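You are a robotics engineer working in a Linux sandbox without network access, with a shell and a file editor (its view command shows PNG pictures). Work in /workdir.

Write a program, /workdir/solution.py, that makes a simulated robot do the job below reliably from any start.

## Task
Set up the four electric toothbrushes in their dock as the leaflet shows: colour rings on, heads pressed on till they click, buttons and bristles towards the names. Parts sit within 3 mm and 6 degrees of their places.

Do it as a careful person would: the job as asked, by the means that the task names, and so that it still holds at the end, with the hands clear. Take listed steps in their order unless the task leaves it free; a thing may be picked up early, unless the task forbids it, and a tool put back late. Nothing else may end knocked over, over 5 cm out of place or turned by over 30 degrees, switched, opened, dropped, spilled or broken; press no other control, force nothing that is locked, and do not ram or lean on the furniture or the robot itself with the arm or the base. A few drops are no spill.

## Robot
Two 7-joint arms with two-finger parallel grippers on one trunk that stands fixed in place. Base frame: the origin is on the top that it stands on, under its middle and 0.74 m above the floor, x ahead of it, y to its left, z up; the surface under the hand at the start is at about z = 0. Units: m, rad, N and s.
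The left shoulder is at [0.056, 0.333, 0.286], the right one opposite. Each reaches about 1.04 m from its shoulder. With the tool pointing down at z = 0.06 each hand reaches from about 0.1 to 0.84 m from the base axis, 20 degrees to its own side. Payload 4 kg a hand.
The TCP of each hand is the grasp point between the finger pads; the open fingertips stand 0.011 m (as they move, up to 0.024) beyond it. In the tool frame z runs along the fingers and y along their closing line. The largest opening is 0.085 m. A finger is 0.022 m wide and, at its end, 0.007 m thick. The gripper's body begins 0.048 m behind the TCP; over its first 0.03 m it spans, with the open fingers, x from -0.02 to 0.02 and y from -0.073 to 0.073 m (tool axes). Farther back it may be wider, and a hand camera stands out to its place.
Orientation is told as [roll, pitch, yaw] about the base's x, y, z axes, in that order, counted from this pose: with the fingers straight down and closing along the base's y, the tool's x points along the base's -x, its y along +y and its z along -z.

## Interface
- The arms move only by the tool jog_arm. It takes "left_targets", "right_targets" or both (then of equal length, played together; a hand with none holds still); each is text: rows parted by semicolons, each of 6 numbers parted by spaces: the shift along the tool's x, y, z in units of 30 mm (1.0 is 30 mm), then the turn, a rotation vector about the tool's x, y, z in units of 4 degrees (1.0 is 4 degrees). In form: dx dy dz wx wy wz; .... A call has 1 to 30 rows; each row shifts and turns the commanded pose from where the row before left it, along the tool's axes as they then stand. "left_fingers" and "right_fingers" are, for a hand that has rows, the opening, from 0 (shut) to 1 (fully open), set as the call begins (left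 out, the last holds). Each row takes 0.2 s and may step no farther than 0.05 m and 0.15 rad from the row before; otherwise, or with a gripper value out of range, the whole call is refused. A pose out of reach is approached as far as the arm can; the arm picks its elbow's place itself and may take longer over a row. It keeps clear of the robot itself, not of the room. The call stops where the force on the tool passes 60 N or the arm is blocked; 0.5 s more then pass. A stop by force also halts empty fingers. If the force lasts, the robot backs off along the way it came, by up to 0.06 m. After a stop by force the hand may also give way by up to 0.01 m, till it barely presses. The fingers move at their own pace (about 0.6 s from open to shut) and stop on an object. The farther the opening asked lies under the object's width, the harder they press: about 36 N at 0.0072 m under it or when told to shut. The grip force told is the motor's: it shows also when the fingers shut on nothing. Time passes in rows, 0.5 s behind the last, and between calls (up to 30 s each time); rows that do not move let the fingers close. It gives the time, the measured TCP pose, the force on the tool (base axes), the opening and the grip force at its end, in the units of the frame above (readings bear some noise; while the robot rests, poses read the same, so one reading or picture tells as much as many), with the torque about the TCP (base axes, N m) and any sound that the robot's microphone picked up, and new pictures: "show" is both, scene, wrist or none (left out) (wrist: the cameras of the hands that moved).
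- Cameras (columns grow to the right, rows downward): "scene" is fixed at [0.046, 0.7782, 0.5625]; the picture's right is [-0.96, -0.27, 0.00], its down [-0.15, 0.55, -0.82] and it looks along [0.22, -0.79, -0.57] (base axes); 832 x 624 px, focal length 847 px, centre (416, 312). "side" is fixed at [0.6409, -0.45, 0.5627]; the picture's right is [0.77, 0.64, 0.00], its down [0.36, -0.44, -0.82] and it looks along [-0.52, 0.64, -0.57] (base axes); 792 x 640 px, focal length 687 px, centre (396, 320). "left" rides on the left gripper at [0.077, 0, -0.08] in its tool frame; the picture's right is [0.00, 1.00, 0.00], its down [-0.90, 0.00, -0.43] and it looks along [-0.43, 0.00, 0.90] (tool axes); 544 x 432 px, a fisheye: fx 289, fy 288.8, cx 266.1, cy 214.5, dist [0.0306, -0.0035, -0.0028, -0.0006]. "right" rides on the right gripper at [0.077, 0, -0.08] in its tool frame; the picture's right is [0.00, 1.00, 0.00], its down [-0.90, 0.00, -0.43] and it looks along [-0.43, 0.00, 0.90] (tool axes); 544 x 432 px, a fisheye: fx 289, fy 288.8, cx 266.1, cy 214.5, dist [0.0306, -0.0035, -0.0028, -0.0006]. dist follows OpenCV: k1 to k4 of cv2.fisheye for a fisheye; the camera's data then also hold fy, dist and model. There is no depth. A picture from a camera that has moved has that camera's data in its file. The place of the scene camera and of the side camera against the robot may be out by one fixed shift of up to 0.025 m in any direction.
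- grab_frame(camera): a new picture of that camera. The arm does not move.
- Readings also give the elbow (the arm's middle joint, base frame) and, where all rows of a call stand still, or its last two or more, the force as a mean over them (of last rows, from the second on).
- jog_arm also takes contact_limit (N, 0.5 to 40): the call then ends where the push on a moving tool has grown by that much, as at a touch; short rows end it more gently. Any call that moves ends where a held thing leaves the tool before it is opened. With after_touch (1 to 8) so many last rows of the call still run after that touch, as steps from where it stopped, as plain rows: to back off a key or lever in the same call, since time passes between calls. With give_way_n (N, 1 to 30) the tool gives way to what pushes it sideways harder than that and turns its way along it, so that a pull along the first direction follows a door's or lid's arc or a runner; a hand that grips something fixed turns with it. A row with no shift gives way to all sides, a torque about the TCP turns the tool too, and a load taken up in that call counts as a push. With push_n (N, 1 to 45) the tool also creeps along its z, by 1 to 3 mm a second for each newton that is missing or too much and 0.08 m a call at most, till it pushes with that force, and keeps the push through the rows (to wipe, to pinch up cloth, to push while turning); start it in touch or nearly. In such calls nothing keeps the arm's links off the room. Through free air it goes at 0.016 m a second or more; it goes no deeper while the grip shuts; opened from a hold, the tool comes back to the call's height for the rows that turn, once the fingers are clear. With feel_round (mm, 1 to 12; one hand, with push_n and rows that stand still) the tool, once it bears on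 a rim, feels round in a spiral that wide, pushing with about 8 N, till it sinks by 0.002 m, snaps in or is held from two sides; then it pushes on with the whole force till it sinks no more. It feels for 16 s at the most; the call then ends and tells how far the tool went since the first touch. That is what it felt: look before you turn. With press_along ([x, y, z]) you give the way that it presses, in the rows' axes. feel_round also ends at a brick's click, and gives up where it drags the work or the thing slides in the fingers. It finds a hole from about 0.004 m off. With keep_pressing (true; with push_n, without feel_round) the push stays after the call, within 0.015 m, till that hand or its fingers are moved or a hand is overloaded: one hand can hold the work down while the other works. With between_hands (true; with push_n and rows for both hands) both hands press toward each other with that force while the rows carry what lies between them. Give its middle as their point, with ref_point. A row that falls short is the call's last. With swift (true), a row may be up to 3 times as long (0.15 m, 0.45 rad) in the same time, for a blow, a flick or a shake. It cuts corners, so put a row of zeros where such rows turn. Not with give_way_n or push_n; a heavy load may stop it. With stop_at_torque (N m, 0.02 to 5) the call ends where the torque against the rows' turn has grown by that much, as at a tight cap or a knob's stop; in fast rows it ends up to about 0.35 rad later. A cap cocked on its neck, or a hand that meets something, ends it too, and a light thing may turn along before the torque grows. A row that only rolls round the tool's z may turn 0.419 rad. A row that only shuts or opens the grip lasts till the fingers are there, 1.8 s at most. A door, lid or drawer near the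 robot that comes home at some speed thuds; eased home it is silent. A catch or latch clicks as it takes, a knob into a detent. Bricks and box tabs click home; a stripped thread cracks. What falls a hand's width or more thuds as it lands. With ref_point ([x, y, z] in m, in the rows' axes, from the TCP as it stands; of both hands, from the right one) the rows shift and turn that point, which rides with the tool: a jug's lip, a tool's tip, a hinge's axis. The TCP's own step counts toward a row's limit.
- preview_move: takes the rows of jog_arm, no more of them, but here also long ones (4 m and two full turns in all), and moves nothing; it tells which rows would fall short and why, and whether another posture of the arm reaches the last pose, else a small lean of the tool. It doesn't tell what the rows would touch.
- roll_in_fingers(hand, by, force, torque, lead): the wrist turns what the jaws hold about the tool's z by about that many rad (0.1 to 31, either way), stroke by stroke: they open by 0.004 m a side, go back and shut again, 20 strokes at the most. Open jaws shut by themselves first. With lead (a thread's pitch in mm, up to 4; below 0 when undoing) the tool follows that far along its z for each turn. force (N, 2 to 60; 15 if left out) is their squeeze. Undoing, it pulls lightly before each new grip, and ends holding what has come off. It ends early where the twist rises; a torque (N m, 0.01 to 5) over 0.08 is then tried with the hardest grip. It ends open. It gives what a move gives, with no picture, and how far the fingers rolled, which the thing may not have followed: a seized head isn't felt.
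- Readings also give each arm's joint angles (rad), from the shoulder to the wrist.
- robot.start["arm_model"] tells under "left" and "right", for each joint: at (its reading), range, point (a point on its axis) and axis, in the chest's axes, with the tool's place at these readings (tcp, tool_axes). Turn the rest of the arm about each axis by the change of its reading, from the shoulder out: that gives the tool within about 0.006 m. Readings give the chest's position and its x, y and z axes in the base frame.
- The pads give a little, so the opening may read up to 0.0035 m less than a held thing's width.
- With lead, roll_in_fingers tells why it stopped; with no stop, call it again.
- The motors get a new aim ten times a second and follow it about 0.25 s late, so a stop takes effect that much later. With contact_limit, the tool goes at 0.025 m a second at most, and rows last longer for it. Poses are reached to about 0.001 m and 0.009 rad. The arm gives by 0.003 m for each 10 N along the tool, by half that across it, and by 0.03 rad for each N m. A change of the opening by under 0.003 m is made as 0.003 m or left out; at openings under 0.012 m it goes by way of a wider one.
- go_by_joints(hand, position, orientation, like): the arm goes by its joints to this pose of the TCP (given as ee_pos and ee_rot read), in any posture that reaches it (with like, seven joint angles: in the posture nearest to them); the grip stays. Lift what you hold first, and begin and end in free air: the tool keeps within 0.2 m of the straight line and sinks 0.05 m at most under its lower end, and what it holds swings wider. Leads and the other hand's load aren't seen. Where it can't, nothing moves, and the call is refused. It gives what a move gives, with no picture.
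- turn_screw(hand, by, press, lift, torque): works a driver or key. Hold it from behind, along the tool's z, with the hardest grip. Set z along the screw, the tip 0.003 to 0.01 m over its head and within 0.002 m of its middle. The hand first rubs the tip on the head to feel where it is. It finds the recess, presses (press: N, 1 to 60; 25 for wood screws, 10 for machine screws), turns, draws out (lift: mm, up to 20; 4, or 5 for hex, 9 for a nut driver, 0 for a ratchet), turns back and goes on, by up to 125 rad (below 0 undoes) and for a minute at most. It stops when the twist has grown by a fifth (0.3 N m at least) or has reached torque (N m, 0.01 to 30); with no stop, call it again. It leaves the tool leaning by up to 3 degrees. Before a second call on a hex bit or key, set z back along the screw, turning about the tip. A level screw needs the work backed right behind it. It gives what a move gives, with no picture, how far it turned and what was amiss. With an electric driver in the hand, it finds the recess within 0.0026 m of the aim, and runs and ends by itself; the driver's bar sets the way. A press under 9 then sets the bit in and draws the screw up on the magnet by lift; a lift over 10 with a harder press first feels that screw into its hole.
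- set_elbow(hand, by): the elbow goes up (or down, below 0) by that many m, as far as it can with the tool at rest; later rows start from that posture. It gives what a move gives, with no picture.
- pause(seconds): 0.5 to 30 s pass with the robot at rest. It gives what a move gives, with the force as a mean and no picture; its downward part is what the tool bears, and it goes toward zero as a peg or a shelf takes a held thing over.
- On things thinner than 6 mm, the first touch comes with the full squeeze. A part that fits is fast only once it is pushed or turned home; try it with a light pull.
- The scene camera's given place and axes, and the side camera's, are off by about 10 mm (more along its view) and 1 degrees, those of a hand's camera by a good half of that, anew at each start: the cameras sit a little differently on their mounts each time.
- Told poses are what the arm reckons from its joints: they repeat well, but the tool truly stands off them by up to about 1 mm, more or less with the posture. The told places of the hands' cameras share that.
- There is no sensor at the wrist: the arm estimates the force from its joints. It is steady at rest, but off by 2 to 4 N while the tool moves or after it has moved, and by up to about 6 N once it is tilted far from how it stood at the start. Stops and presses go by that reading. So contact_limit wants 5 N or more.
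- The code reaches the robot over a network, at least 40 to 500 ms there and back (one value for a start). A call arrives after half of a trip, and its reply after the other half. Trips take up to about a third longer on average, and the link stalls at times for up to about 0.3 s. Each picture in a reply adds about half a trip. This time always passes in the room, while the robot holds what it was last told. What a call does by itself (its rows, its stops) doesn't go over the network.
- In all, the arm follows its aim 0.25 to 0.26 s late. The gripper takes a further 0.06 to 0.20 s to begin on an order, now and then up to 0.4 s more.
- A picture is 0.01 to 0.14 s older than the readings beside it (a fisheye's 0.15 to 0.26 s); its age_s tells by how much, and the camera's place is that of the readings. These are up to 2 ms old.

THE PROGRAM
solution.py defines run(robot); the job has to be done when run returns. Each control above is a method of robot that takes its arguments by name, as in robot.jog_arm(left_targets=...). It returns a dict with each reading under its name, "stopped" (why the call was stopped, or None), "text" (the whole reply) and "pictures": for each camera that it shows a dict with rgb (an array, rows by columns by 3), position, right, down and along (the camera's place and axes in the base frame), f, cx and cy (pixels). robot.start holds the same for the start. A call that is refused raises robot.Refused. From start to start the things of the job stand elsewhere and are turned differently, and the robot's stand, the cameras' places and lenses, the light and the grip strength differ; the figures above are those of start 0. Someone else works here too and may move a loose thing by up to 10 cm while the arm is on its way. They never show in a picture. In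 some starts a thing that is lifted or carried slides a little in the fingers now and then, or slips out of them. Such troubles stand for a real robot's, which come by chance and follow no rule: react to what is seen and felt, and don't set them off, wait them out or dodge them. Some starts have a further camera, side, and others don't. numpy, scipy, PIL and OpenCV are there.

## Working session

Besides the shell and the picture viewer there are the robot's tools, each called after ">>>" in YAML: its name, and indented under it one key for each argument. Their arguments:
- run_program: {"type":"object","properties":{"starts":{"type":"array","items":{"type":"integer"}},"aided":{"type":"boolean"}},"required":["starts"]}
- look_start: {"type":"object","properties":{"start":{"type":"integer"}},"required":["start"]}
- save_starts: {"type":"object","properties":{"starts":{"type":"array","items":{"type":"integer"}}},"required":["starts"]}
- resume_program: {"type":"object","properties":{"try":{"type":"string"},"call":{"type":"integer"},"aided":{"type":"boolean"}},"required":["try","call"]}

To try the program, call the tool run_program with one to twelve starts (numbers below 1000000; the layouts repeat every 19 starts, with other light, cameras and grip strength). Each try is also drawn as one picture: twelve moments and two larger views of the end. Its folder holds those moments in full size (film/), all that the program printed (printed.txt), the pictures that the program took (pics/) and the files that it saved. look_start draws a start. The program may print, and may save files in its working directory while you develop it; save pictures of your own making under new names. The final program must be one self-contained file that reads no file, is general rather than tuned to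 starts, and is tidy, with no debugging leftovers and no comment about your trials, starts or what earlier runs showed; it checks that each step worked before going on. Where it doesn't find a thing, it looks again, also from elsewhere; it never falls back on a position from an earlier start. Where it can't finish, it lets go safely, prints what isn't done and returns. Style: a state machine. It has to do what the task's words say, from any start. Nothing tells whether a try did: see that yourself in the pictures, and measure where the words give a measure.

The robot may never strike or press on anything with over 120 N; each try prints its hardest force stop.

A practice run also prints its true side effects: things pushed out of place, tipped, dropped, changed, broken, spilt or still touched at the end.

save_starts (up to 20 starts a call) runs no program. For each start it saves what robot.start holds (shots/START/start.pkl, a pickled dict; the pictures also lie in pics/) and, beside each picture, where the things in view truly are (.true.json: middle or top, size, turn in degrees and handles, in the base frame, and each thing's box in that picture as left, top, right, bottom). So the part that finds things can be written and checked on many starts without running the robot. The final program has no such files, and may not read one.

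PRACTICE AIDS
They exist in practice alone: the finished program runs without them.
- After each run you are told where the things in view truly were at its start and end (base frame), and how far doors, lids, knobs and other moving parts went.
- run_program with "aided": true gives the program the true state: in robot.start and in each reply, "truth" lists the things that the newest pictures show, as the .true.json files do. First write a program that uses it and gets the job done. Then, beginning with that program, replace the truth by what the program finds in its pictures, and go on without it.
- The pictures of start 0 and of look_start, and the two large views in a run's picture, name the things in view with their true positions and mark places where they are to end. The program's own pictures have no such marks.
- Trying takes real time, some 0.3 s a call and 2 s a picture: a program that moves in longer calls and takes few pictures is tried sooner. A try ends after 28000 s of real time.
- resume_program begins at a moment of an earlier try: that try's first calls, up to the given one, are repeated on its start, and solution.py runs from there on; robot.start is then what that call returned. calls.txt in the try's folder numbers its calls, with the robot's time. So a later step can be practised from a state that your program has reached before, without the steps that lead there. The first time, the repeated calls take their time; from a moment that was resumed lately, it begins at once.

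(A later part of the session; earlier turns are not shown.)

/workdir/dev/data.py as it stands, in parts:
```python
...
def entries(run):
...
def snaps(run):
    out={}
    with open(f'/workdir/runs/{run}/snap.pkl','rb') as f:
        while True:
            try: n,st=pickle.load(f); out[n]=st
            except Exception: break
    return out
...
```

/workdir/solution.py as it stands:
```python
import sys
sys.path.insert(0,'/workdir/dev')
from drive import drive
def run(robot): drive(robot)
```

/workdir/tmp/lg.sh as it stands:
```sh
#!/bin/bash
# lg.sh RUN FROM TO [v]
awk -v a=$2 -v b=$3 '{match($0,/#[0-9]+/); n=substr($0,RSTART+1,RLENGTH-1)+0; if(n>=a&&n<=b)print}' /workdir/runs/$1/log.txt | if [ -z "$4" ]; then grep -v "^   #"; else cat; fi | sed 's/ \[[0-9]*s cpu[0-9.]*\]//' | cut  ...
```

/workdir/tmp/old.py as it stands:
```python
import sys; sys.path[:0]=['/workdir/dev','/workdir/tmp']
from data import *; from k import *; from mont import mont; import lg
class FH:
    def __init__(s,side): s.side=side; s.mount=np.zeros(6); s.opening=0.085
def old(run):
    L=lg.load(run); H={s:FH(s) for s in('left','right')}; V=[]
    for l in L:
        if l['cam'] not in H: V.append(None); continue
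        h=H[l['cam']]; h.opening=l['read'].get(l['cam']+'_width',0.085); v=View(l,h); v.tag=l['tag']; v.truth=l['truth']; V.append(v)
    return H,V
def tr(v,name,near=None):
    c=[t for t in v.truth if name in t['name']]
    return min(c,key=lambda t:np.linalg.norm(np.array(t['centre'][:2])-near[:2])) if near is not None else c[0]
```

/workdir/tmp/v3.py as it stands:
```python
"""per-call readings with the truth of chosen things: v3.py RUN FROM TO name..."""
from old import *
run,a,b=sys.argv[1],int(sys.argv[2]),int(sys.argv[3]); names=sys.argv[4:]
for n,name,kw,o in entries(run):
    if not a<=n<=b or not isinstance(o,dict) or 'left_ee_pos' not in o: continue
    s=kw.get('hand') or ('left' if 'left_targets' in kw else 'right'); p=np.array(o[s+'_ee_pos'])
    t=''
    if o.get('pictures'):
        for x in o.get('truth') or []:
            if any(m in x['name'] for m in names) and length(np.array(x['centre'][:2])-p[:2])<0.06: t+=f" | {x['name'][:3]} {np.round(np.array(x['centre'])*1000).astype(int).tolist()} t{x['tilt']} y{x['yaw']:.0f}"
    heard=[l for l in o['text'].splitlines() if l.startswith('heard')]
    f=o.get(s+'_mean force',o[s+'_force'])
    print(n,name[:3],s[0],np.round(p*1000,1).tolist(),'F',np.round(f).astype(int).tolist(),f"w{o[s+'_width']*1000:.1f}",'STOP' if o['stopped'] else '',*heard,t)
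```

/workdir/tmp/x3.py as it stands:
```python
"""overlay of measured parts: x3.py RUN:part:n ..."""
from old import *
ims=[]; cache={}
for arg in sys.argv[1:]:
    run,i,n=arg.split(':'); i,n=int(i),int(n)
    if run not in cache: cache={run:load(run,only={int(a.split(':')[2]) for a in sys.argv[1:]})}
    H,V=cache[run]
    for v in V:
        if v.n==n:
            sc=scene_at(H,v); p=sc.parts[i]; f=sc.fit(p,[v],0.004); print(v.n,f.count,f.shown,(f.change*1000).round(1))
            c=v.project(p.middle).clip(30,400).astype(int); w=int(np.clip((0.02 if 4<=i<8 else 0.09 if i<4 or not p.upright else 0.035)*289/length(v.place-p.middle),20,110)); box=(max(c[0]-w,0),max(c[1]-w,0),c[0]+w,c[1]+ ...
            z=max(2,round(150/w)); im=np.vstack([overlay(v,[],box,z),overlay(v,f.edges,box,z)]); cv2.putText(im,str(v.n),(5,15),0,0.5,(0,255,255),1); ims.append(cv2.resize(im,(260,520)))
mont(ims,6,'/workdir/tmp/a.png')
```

```bash
cd /workdir/tmp; export OPENBLAS_NUM_THREADS=1; W=110 ./lg.sh 020_start65 221 270 v | grep -v CHOOSE | head -14; python v3.py 020_start65 232 246 "purple" "white tooth" | cut -c1-150; W=110 ./lg.sh 020_start65 818 870 v | grep -v CHOOSE | cut -c1-100;  python v3.py 020_start65 831 839 head | cut -c1-150
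```

```text
   #224 measure Ri1 True (0,-2,-0,tilt180/0) d0.0
   #226 measure Ri1 True (-1,-2,-0,tilt180/0) d0.0
   #229 measure Ri1 True (-1,-2,0,tilt180/0) d0.0
   #233 held (-1,-2,0,tilt180/2) grip [ 6.8 -0.1 27.2]
#221-233 GRASP Ri1 
#233-234 CARRY Ri1 
   #235 held (-1,-2,0,tilt178/1) grip [ 6.9  0.1 26.9]
   #237 held (-0,-3,-0,tilt179/0) grip [ 6.9  0.2 27. ]
   #241 held (-2,-2,0,tilt180/1) grip [ 6.9 -0.1 26.8]
   #245 held (-1,-2,1,tilt177/0) grip [ 6.8 -0.  26.2]
   #249 held (-2,-3,-0,tilt177/8) grip [ 5.5  0.  27.7]
   #253 held (-2,-3,-0,tilt177/4) grip [ 6.1 -0.2 27.1]
   #257 held (-1,-2,-1,tilt179/5) grip [ 7.3  0.  27.9]
   #261 held (-1,-2,1,tilt175/0) grip [ 6.7  0.1 25.8]
232 jog r [382.2, -288.7, 53.1] F [-2, -3, 2] w17.3  
233 jog r [382.2, -289.4, 238.1] F [-1, -2, 4] w17.3   | pur [383, -289, 214] t180 y-71
234 go_ r [261.3, -195.4, 282.1] F [0, -2, 3] w17.3  
235 jog r [261.9, -195.7, 281.8] F [0, -3, 3] w17.3   | whi [260, -194, 105] t0 y29 | pur [263, -194, 258] t178 y-59
237 jog r [261.4, -194.9, 228.5] F [-1, -2, 2] w17.3   | whi [260, -194, 105] t0 y29 | pur [262, -194, 205] t179 y-59
238 jog r [261.4, -194.9, 224.3] F [-2, -2, 2] w17.3  
239 jog r [262.0, -194.6, 195.8] F [-2, -3, 2] w17.3 STOP 
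240 jog r [261.9, -194.6, 229.5] F [0, -3, 0] w17.3  
241 jog r [261.4, -194.6, 228.7] F [-1, -3, 0] w17.3   | whi [260, -194, 105] t0 y29 | pur [263, -193, 205] t180 y-59
242 jog r [260.1, -195.1, 224.9] F [-1, -3, 2] w17.3  
243 jog r [260.8, -194.6, 195.6] F [-1, -2, 3] w16.7 STOP 
244 jog r [260.6, -194.4, 228.9] F [0, -4, 1] w16.7  
245 jog r [261.9, -193.8, 228.8] F [0, -4, 1] w16.7   | whi [260, -194, 105] t0 y29 | pur [263, -193, 205] t177 y-60
246 jog r [262.3, -193.1, 223.4] F [-1, -3, 2] w16.7  
   #822 measure He2 True (-0,0,0,-84°,tilt90/88) d0.0
   #824 measure He2 True (-0,0,1,-90°,tilt90/88) d0.0
   #827 measure He2 True (-0,1,1,-92°,tilt90/88) d0.0
   #831 held (-0,1,2,-90°,tilt90/88) grip [-7.2  0.5 29.7]
#818-831 GRASP He2 
#831-832 CARRY He2 
   #833 held (2,1,1,-4°,tilt2/1) grip [-6.4 -0.1 29.2]
   #835 held (1,1,-1,-4°,tilt3/1) grip [-8.1  0.4 30.8]
#832-837 INSERT He2 TROUBLE stopped in row 2 (left hand): the force on the tool passed its limit at 
#837-839 RECOVER He2 
#839-840 CARRY He2 
   #841 held (-3,-0,1,-81°,tilt89/87) grip [-9.   1.3 32.4]
   #843 held (-2,-0,2,-92°,tilt90/88) grip [-8.   0.7 31.4]
#840-845 INSERT He2 gap 0.5 F [ 1.7 -2.1  0.1]
#845-848 RELEASE He2 (0,-2,6,-93°,tilt90/88)
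#848-851 SEARCH He2 Ha0(-0,2,-2,1°) Ha1(-0,1,-1,0°) Ha2(-0,1,-1,0°) Ha3(0,0,-1,2°) Ri0(-1,2,-2) Ri1(
   #855 measure He2 True (-0,-0,0,-94°,tilt90/88) d0.0
   #857 measure He2 True (-0,-0,1,-93°,tilt90/88) d0.0
   #860 measure He2 True (1,-0,2,-92°,tilt90/88) d0.0
   #864 held (-2,-0,1,-96°,tilt90/88) grip [-9.8  0.5 32.9]
#851-864 GRASP He2 
#864-865 CARRY He2 
   #866 held (2,1,2,-4°,tilt2/0) grip [-6.5  0.1 30.3]
   #868 held (-0,-1,1,-4°,tilt3/2) grip [-4.  -0.4 34.4]
#865-899 INSERT He2 TROUBLE the head of the pink brush does not go in
831 jog l [207.9, -126.2, 231.4] F [2, -1, 2] w12.7   | fre [214, -112, 209] t90 y166
832 go_ l [330.5, -153.6, 285.0] F [1, -2, 2] w12.7  
833 jog l [330.4, -153.7, 284.9] F [1, -2, 2] w12.7   | fre [312, -167, 299] t2 y-132 | fre [366, -139, 212] t1 y-86
835 jog l [327.5, -156.8, 239.3] F [1, -4, 31] w12.7   | fre [309, -169, 253] t3 y-133 | fre [366, -140, 207] t3 y-86
836 jog l [328.6, -156.8, 239.0] F [-2, -3, 58] w12.7  
837 jog l [328.5, -156.5, 238.3] F [1, -2, 2] w12.7 STOP 
838 jog l [328.4, -156.4, 238.9] F [1, -2, 1] w12.7  
839 jog l [328.4, -156.2, 299.4] F [3, 0, 3] w12.7  
```

```bash
cd /workdir/tmp; export OPENBLAS_NUM_THREADS=1; python v3.py 020_start65 239 330 "purple" "white tooth" | awk '/STOP/{print $1,$4,$5,$6,$8,$9,$10; next} /pur/{l=$0; sub(/F .*w1[0-9.]*/,"",l); if ($6+0<235 && $6+0>215) print "   ",l}' | cut -c1-120; python x3.py 020_start65:1:237 020_start65:5:237 020_start65:1:241 020_start65:5:241 && echo ok
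```

```text
239 [262.0, -194.6, 195.8] [-2, -3, 2]
    241 jog r [261.4, -194.6, 228.7]    | whi [260, -194, 105] t0 y29 | pur [263, -193, 205] t180 y-59
243 [260.8, -194.6, 195.6] [-1, -2, 3]
    245 jog r [261.9, -193.8, 228.8]    | whi [260, -194, 105] t0 y29 | pur [263, -193, 205] t177 y-60
247 [262.4, -192.5, 195.6] [-1, -4, 3]
    249 jog r [261.1, -194.1, 227.7]    | whi [260, -194, 105] t0 y29 | pur [262, -193, 204] t177 y-60
251 [261.5, -196.4, 195.6] [-2, -3, 3]
    253 jog r [259.5, -195.6, 229.4]    | whi [260, -194, 105] t0 y29 | pur [263, -192, 206] t177 y-61
255 [258.8, -193.6, 195.5] [-3, -2, 3]
    257 jog r [259.7, -195.5, 228.6]    | whi [260, -194, 105] t0 y29 | pur [262, -193, 205] t179 y-61
259 [257.8, -198.1, 217.9] [-2, -3, 3]
    261 jog r [259.2, -195.1, 229.6]    | whi [260, -194, 105] t0 y29 | pur [260, -194, 206] t175 y-61
263 [264.7, -191.0, 216.9] [-1, -1, 4]
    265 jog r [262.5, -193.2, 227.2]    | whi [260, -194, 105] t0 y29 | pur [263, -192, 203] t174 y-62
267 [261.4, -194.1, 195.5] [-1, -3, 3]
276 [189.0, 78.7, 27.3] [-2, -3, 1]
    298 jog r [260.4, -194.4, 228.5]    | whi [260, -194, 105] t0 y29 | pur [261, -195, 204] t178 y-78
300 [261.0, -194.3, 196.5] [-2, -2, 4]
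    302 jog r [260.3, -194.3, 229.2]    | whi [260, -194, 105] t0 y29 | pur [261, -195, 205] t178 y-78
304 [258.6, -193.2, 196.0] [-2, -4, 3]
    306 jog r [260.6, -193.4, 228.5]    | whi [260, -194, 105] t0 y29 | pur [261, -194, 204] t178 y-78
308 [261.6, -194.3, 196.5] [0, -2, 4]
    310 jog r [260.5, -194.3, 228.6]    | whi [260, -194, 105] t0 y29 | pur [261, -194, 204] t178 y-78
312 [259.1, -195.6, 196.2] [-1, -2, 3]
    314 jog r [260.2, -194.1, 228.6]    | whi [260, -194, 105] t0 y29 | pur [261, -194, 204] t178 y-78
316 [260.7, -192.4, 196.5] [0, -2, 4]
    318 jog r [260.4, -193.8, 228.4]    | whi [260, -194, 105] t0 y29 | pur [261, -194, 204] t178 y-78
320 [257.0, -193.1, 196.0] [0, -4, 3]
    322 jog r [259.9, -193.6, 229.2]    | whi [260, -194, 105] t0 y29 | pur [261, -194, 205] t178 y-79
324 [264.0, -195.0, 196.5] [-1, -3, 3]
    326 jog r [260.1, -194.7, 228.2]    | whi [261, -194, 105] t0 y29 | pur [260, -195, 204] t178 y-79
328 [261.0, -194.1, 188.4] [-1, -4, 4]
237 104 129 [-1.4 -1.  -0.   1.   0.7  0. ]
237 43 61 [ 0.1  0.1  0.1 -0.1  0.  -0. ]
241 99 129 [-2.3 -1.2  0.   1.   0.4  0. ]
241 41 61 [-0.2  0.3  0.1 -0.1 -0.  -0. ]
ok
```

```bash
cd /workdir; for k in Ha Ri He; do echo -n "$k: "; cat runs/01[3-6]*/log.txt runs/02*/log.txt | grep -E "^#[0-9]+-[0-9]+ INSERT $k. gap" | awk '{split(substr($1,2),a,"-"); print int((a[2]-a[1]-1)/4)}' | sort -n | uniq -c | tr '\n' ';'; echo; done; grep -E -B1 "INSERT Ri. gap" runs/01[3-6]*/log.txt runs/02*/log.txt | grep -v "^--" | paste - - | grep -E "tilt1[0-9][0-9]" | sed -E 's/runs.//; s/log.txt//g; s/grip.*runs.[^#]*//' | cut -c1-120; grep -l feel_round runs/*/solution.py dev/*.py | head
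```

```text
Ha:     128 1;      1 2;      1 3;      1 4;      1 5;
Ri:      71 1;      4 2;      2 3;      2 8;
He:      64 1;      2 2;      1 3;
020_start65/-   #274 held (1,-3,-1,tilt175/6) #271-276 INSERT Ri1 gap -0.5 F [-2.  -2.9  0.8] [16s cpu0.5]
020_start65/-   #326 held (-0,-1,0,tilt178/0) #295-328 INSERT Ri1 gap 1.6 F [-0.7 -3.7  3.9] [89s cpu3.6]
```

```bash
cd /workdir/tmp; export OPENBLAS_NUM_THREADS=1; cat > z8.py <<'E'
"""believed vs true places of a kind: z8.py RUN a b lo hi name"""
from old import *
run,a,b,lo,hi,name=sys.argv[1],*map(int,sys.argv[2:6]),sys.argv[6]; S=snaps(run); last=None
for n,nm,kw,o in entries(run):
    if a<=n<=b and n in S and isinstance(o,dict):
        st=S[n]; bel=' '.join(f"{i%4}{'?' if d['lost'] else ''}"+str((1000*(d['pose'][0]+(0.069,0.004,0.0385)[i//4]*d['pose'][1][:,2])).astype(int).tolist()).replace(' ','') for i,d in enumerate(st['parts']) if lo<=i<hi and d['pose'] is not None)
        tr_=' '.join(str([int(x*1000) for x in t['centre']]).replace(' ','') for t in o.get('truth') or [] if name in t['name'])
        print(n,st['state'][:3],st['part'],bel if bel!=last else '"','|',tr_); last=bel
E
python z8.py 020_start65 557 680 8 12 head | cut -c1-190
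```

```text
557 REL 11 0[150,-113,7] 1[259,-195,205] 2[122,-110,7] 3?[367,-139,220] | [262,-196,206] [150,-113,7] [367,-137,220] [121,-109,7] [545,-259,14]
560 SEA 11 " | [262,-196,206] [150,-113,7] [367,-137,220] [121,-109,7] [545,-259,14]
563 GRA 11 0[150,-113,7] 1[259,-195,205] 2[122,-110,7] 3[362,-132,218] | [262,-196,206] [150,-113,7] [367,-137,220] [121,-109,7] [545,-259,14]
565 GRA 11 0[150,-113,7] 1[259,-195,205] 2[122,-110,7] 3[361,-131,219] | [262,-196,206] [150,-113,7] [367,-137,220] [121,-109,7] [545,-259,14]
570 SEA 11 0[150,-113,7] 1[259,-195,205] 2[122,-110,7] 3?[361,-131,219] | [262,-196,206] [150,-113,7] [367,-137,220] [121,-109,7] [545,-259,14]
572 SEA 11 0[150,-113,7] 1[259,-195,205] 2[122,-110,7] 3?[287,173,7] | [262,-196,206] [150,-113,7] [367,-137,220] [121,-109,7]
574 SEA 11 0[150,-113,7] 1[259,-195,205] 2[122,-110,7] 3?[346,-123,34] | [262,-196,206] [150,-113,7] [367,-137,220] [121,-109,7] [545,-259,14]
576 SEA 11 0[150,-113,7] 1[259,-195,205] 2[122,-110,7] 3?[365,-134,220] | [262,-196,206] [150,-113,7] [367,-137,220] [121,-109,7] [545,-259,14]
578 SEA 11 " | [262,-196,206] [150,-113,7] [367,-137,220] [121,-109,7] [545,-259,14]
581 SEA 11 0[150,-113,7] 1[259,-195,205] 2[122,-110,7] 3?[332,-123,20] | [262,-196,206] [150,-113,7] [367,-137,220] [121,-109,7]
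588 DRA 11 0[150,-113,7] 1[259,-195,205] 2[122,-110,7] 3[344,-140,38] | [262,-196,206] [150,-113,7] [367,-137,220] [121,-109,7] [545,-259,14]
597 DRA 8 0[150,-113,7] 1[259,-195,205] 2[122,-110,7] 3[351,-142,40] | [262,-196,206] [150,-113,7] [367,-137,220] [121,-109,7]
599 DRA 8 0[149,-112,7] 1[259,-195,205] 2[122,-110,7] 3[351,-142,40] | [262,-196,206] [150,-113,7] [367,-137,220] [121,-109,7] [545,-259,14]
607 SEA 8 0?[149,-112,8] 1[259,-195,205] 2[122,-110,7] 3[351,-142,40] | [262,-196,206] [150,-118,7] [367,-137,220] [121,-109,7]
609 SEA 8 0?[377,-110,27] 1[259,-195,205] 2[122,-110,7] 3[351,-142,40] | [262,-196,206] [150,-118,7] [367,-137,220] [121,-109,7] [545,-259,14]
615 SEA 8 0?[736,-257,7] 1[259,-195,205] 2[122,-110,7] 3[351,-142,40] | [262,-196,206] [150,-118,7] [367,-137,220] [121,-109,7] [545,-259,14]
618 SEA 8 0?[350,127,7] 1[259,-195,205] 2[122,-110,7] 3[351,-142,40] | [262,-196,206] [150,-118,7] [367,-137,220] [121,-109,7]
620 SEA 8 0?[149,-137,7] 1[259,-195,205] 2[122,-110,7] 3[351,-142,40] | [262,-196,206] [150,-118,7] [367,-137,220] [121,-109,7] [545,-259,14]
622 SEA 8 0?[150,-118,8] 1[259,-195,205] 2[122,-110,7] 3[351,-142,40] | [262,-196,206] [150,-118,7] [367,-137,220] [121,-109,7]
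624 SEA 8 0?[150,-119,7] 1[259,-195,205] 2[122,-110,7] 3[351,-142,40] | [262,-196,206] [150,-118,7] [367,-137,220] [121,-109,7]
626 SEA 8 0?[150,-119,6] 1[259,-195,205] 2[122,-110,7] 3[351,-142,40] | [262,-196,206] [150,-118,7] [367,-137,220] [121,-109,7] [545,-259,14]
629 SEA 8 0?[150,-119,7] 1[259,-195,205] 2[122,-110,7] 3[351,-142,40] | [262,-196,206] [150,-118,7] [367,-135,220] [121,-109,7]
632 SEA 8 " | [262,-196,206] [150,-118,7] [367,-135,220] [121,-109,7]
637 DRA 8 0[150,-119,7] 1[259,-195,205] 2[122,-110,7] 3[351,-142,40] | [262,-196,206] [150,-118,7] [367,-135,220] [121,-109,7]
639 DRA 8 0[150,-118,6] 1[259,-195,205] 2[122,-110,7] 3[351,-142,40] | [262,-196,206] [150,-118,7] [367,-135,220] [121,-109,7] [545,-259,14]
646 SEA 8 0?[207,-61,4] 1[259,-195,205] 2[122,-110,7] 3[351,-142,40] | [262,-196,206] [150,-118,7] [367,-135,220] [121,-109,7]
648 SEA 8 0?[416,-197,8] 1[259,-195,205] 2[122,-110,7] 3[351,-142,40] | [262,-196,206] [150,-118,7] [367,-135,220] [121,-109,7] [545,-259,14]
650 SEA 8 0?[282,-264,7] 1[259,-195,205] 2[122,-110,7] 3[351,-142,40] | [262,-196,206] [150,-118,7] [349,-170,219] [121,-109,7] [545,-259,14]
652 SEA 8 0?[140,-67,7] 1[259,-195,205] 2[122,-110,7] 3[351,-142,40] | [262,-196,206] [150,-118,7] [363,-136,221] [121,-109,7]
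654 SEA 8 0?[194,-232,34] 1[259,-195,205] 2[122,-110,7] 3[351,-142,40] | [262,-196,206] [150,-118,7] [363,-136,221] [121,-109,7]
657 SEA 8 0?[817,-318,7] 1[259,-195,205] 2[122,-110,7] 3[351,-142,40] | [262,-196,206] [150,-118,7] [363,-136,221] [121,-109,7] [545,-259,14]
659 SEA 8 0?[150,-135,8] 1[259,-195,205] 2[122,-110,7] 3[351,-142,40] | [262,-196,206] [150,-118,7] [363,-136,221] [121,-109,7] [545,-259,14]
661 SEA 8 0?[150,-118,8] 1[259,-195,205] 2[122,-110,7] 3[351,-142,40] | [262,-196,206] [150,-118,7] [363,-136,221] [121,-109,7]
663 SEA 8 0?[151,-131,8] 1[259,-195,205] 2[122,-110,7] 3[351,-142,40] | [262,-196,206] [150,-118,7] [363,-136,221] [121,-109,7]
665 SEA 8 0?[150,-118,8] 1[259,-195,205] 2[122,-110,7] 3[351,-142,40] | [262,-196,206] [150,-118,7] [363,-136,221] [121,-109,7]
667 SEA 3 0[-8,334,7] 1[259,-195,205] 2[122,-110,7] 3[351,-142,40] | [262,-196,206] [150,-118,7] [363,-136,221] [121,-109,7] [545,-259,14]
669 SEA 7 0[-8,334,7] 1[259,-195,205] 2[122,-110,7] 3?[351,-142,40] | [262,-196,206] [150,-118,7] [363,-136,221] [121,-109,7] [545,-259,14]
672 SEA 11 " | [262,-196,206] [150,-118,7] [363,-136,221] [121,-109,7] [545,-259,14]
675 SEA 11 0[-8,334,7] 1[259,-195,205] 2[122,-110,7] 3?[150,-118,7] | [262,-196,206] [150,-118,7] [363,-136,221] [121,-109,7]
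677 INS 3 0[-8,334,7] 1[259,-195,205] 2[122,-110,7] 3[150,-118,7] | [262,-196,206] [150,-118,7] [371,-135,221] [121,-109,7] [545,-259,14]
680 GRA 7 0[-8,334,7] 1[260,-194,205] 2[122,-110,7] 3[150,-118,7] | [262,-196,206] [150,-118,7] [371,-135,221] [121,-109,7] [545,-259,14]
```

```bash
cd /workdir/tmp; export OPENBLAS_NUM_THREADS=1; python v3.py 020_start65 637 643 head | cut -c1-120;  python v3.py 020_start65 802 807 head | cut -c1-120; cat y4.py
```

```text
637 jog r [150.0, -116.8, 242.7] F [-3, -3, 1] w0.0   | fre [150, -118, 7] t93 y3 | fre [121, -109, 7] t90 y-7
639 jog r [150.4, -113.9, 56.1] F [-3, -4, 1] w0.0   | fre [150, -118, 7] t93 y3 | fre [121, -109, 7] t90 y-7
640 jog r [150.6, -112.5, 56.0] F [-3, -3, 1] w0.0  
641 jog r [150.5, -112.9, 36.0] F [-3, -3, 4] w0.0 STOP 
642 jog r [207.0, -56.3, 34.7] F [0, -3, 2] w0.0  
643 jog r [207.3, -55.7, 130.3] F [-2, -1, 1] w0.0  
802 jog l [122.8, -114.8, 243.4] F [2, -2, 1] w0.0   | fre [150, -118, 7] t93 y3 | fre [121, -109, 7] t90 y-7
804 jog l [122.4, -114.3, 59.7] F [2, -1, 1] w0.0   | fre [121, -109, 7] t90 y-7
805 jog l [122.5, -114.3, 61.0] F [2, -1, 1] w0.0  
806 jog l [122.1, -114.5, 36.8] F [4, -1, 6] w0.0  
807 jog l [122.1, -114.5, 36.8] F [4, -1, 6] w0.0  
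"""search benchmark on episodes: y4.py lo hi [pattern] [v]"""
from ep import *
import time
lo,hi=int(sys.argv[1]),int(sys.argv[2]); pat=sys.argv[3] if len(sys.argv)>3 else '*'; ims=[]; tot=np.zeros((3,3),int); T=0
for e in episodes(pat):
    if not lo<=e['i']<hi: continue
    sc,p,W=build(e); t=e['t']; c=np.array(t['centre']); last=p.pose; o=f"{e['tag']} {drive.short(p)} z{c[2]*1000:.0f} t{t['tilt']}"; bad=False
    vis=lambda v:(v.past(sc.cover(p,sc.parts[p.slot])).sees(c[None]+0.008*UP)[0] and length(v.place-c)<0.6)
    first=next((j for j,v in enumerate(W) if vis(v)),None)
    if first is None: continue
    oc=sc._candidates; rec=[]
    def cand(*a,**kw):
        r=oc(*a,**kw); rec.extend(r); return r
    sc._candidates=cand
    for j in range(first,min(len(W),first+3)):
        rec.clear(); p.lost=True; p.pose=last; p.doubted=[]; t0=time.time(); s=sc.locate(p,W[:j+1],sc.spots(W[:j+1])); T=max(T,time.time()-t0)
        if p.lost: o+=' | LOST'; tot[j-first,1]+=1; bad=True; continue
        mid=p.pose[0]+p.pose[1][:,2]*[0.085,0.004,0.0385][e['i']//4]
        cs=[np.array(x['centre']) for v in W[j:j+1]+W for x in v.truth if x['name']==t['name'] and abs(x['tilt']-t['tilt'])<45]; d=min((mid-x for x in cs),key=length)*1000
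        ok=length(d)<8 and (t['tilt']%180<30)==p.upright; tot[j-first,0 if ok else 2]+=1; bad|=(not ok) or s<0.36
        o+=f" | {'' if ok else 'X'}{d.round().astype(int)} t{np.degrees(math.acos(min(1,p.pose[1][2,2]))):.0f} s{s:.2f}"
        if (not ok) or (len(sys.argv)>5 and j==first+1 and not p.upright):
            v=min(W[:j+1],key=lambda v:length(v.place-p.middle)+(0 if v.sees(p.middle[None]+0.01*UP)[0] else 1)); im,to=crop(v,p.middle,[0.12,0.04,0.06][e['i']//4])
            for q in to(p.pose[0]+p.outline((v.place-p.pose[0])@p.pose[1])[:,:3]@p.pose[1].T): cv2.circle(im,tuple(np.clip(q,-9,999).round().astype(int).tolist()),0,(0,160,0),-1)
            cv2.putText(im,e['tag']+f' {j} s{s:.2f}',(3,14),0,0.45,(0,255,255) if ok else (0,0,255),1); ims.append(im)
    if (bad and len(sys.argv)<5) or sys.argv[4:5]==['v']: print(o.replace('0.','.'),flush=True)
print('ok/lost/wrong by views',tot.tolist(),f'slowest {T:.1f}s')
if ims: mont(ims,8,'a.png')
```

```bash
cd /workdir; ls; ls src dev tmp | head -150; wc -l src/*.py; cat dev/cfg.py
```

```text
dev
pics
runs
shots
solution.py
src
src_bak1
src_bak2
src_bak3
start0
tmp
dev:
__pycache__
cfg.py
data.py
drive.py
harness.py
k.py
kin0.py
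lay.py
lib0.py
mess.py
stub.py
stub_mess.py
vis0.py

src:
a_head.py
b_kin.py
c_hand.py
d_view.py
e_fit.py
f_find.py
g_parts.py
h_scene.py
i_job.py

tmp:
R.pkl
a.png
a1.png
a2.png
a3.png
b.png
cal.py
cases.pkl
e1.py
e2.py
e3.py
e4.py
ed.py
ep.py
ep_013_start1.pkl
ep_013_start2.pkl
ep_014_start40.pkl
ep_014_start41.pkl
ep_014_start42.pkl
ep_014_start43.pkl
ep_014_start47.pkl
ep_015_start45.pkl
ep_016_start45.pkl
ep_016_start51.pkl
ep_016_start53.pkl
ep_016_start54.pkl
ep_016_start56.pkl
ep_016_start60.pkl
ep_016_start62.pkl
ep_017_start64.pkl
ep_017_start65.pkl
ep_017_start66.pkl
ep_017_start67.pkl
ep_017_start68.pkl
ep_017_start69.pkl
fitdock.py
held_014_start40.pkl
held_014_start41.pkl
held_014_start42.pkl
held_014_start47.pkl
held_015_start44.pkl
held_015_start45.pkl
held_015_start46.pkl
held_015_start48.pkl
held_015_start49.pkl
held_015_start50.pkl
held_015_start51.pkl
held_015_start52.pkl
inhand.pkl
ins_015_start46.pkl
ins_015_start48.pkl
ins_015_start49.pkl
ins_015_start50.pkl
ins_015_start52.pkl
ins_016_start45.pkl
ins_016_start51.pkl
ins_016_start53.pkl
ins_016_start54.pkl
ins_016_start55.pkl
ins_016_start61.pkl
ins_016_start62.pkl
ins_016_start63.pkl
k_new.py
k_old.py
lg.py
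lg.sh
loc.pkl
loose.pkl
m0.png
m1.png
m2.png
mem.pid
mem.txt
mock.py
mont.py
mount_014_start40.pkl
mount_014_start41.pkl
mount_014_start42.pkl
mount_014_start43.pkl
mount_014_start47.pkl
mount_015_start44.pkl
mount_015_start45.pkl
mount_015_start46.pkl
mount_015_start48.pkl
mount_015_start49.pkl
mount_015_start50.pkl
mount_015_start51.pkl
mount_015_start52.pkl
mounts.pkl
o1.txt
o2.txt
o3.txt
o5.txt
old.py
p1.py
p2.py
p3.py
p4.py
p5.py
p6.py
pegs.pkl
plotlay.py
r0.png
r1.png
r2.png
r3.png
rect.py
sl.py
spokes.npy
sum.sh
sv.py
t1.py
t10.py
t11.py
t12.py
t13.py
t14.py
t15.py
t16.py
t17.py
t2.py
t3.py
t4.py
   135 src/a_head.py
   275 src/b_kin.py
   136 src/c_hand.py
   133 src/d_view.py
   235 src/e_fit.py
   110 src/f_find.py
   313 src/g_parts.py
   543 src/h_scene.py
   485 src/i_job.py
  2365 total
SEED=0; RESUME=1
def drops(rng):
    return []
def sabotage(rng):
    return [(int(4*k+rng.integers(4)),str(rng.choice(['CARRY','CARRY','CARRY','INSERT']))) for k in range(3)]
```

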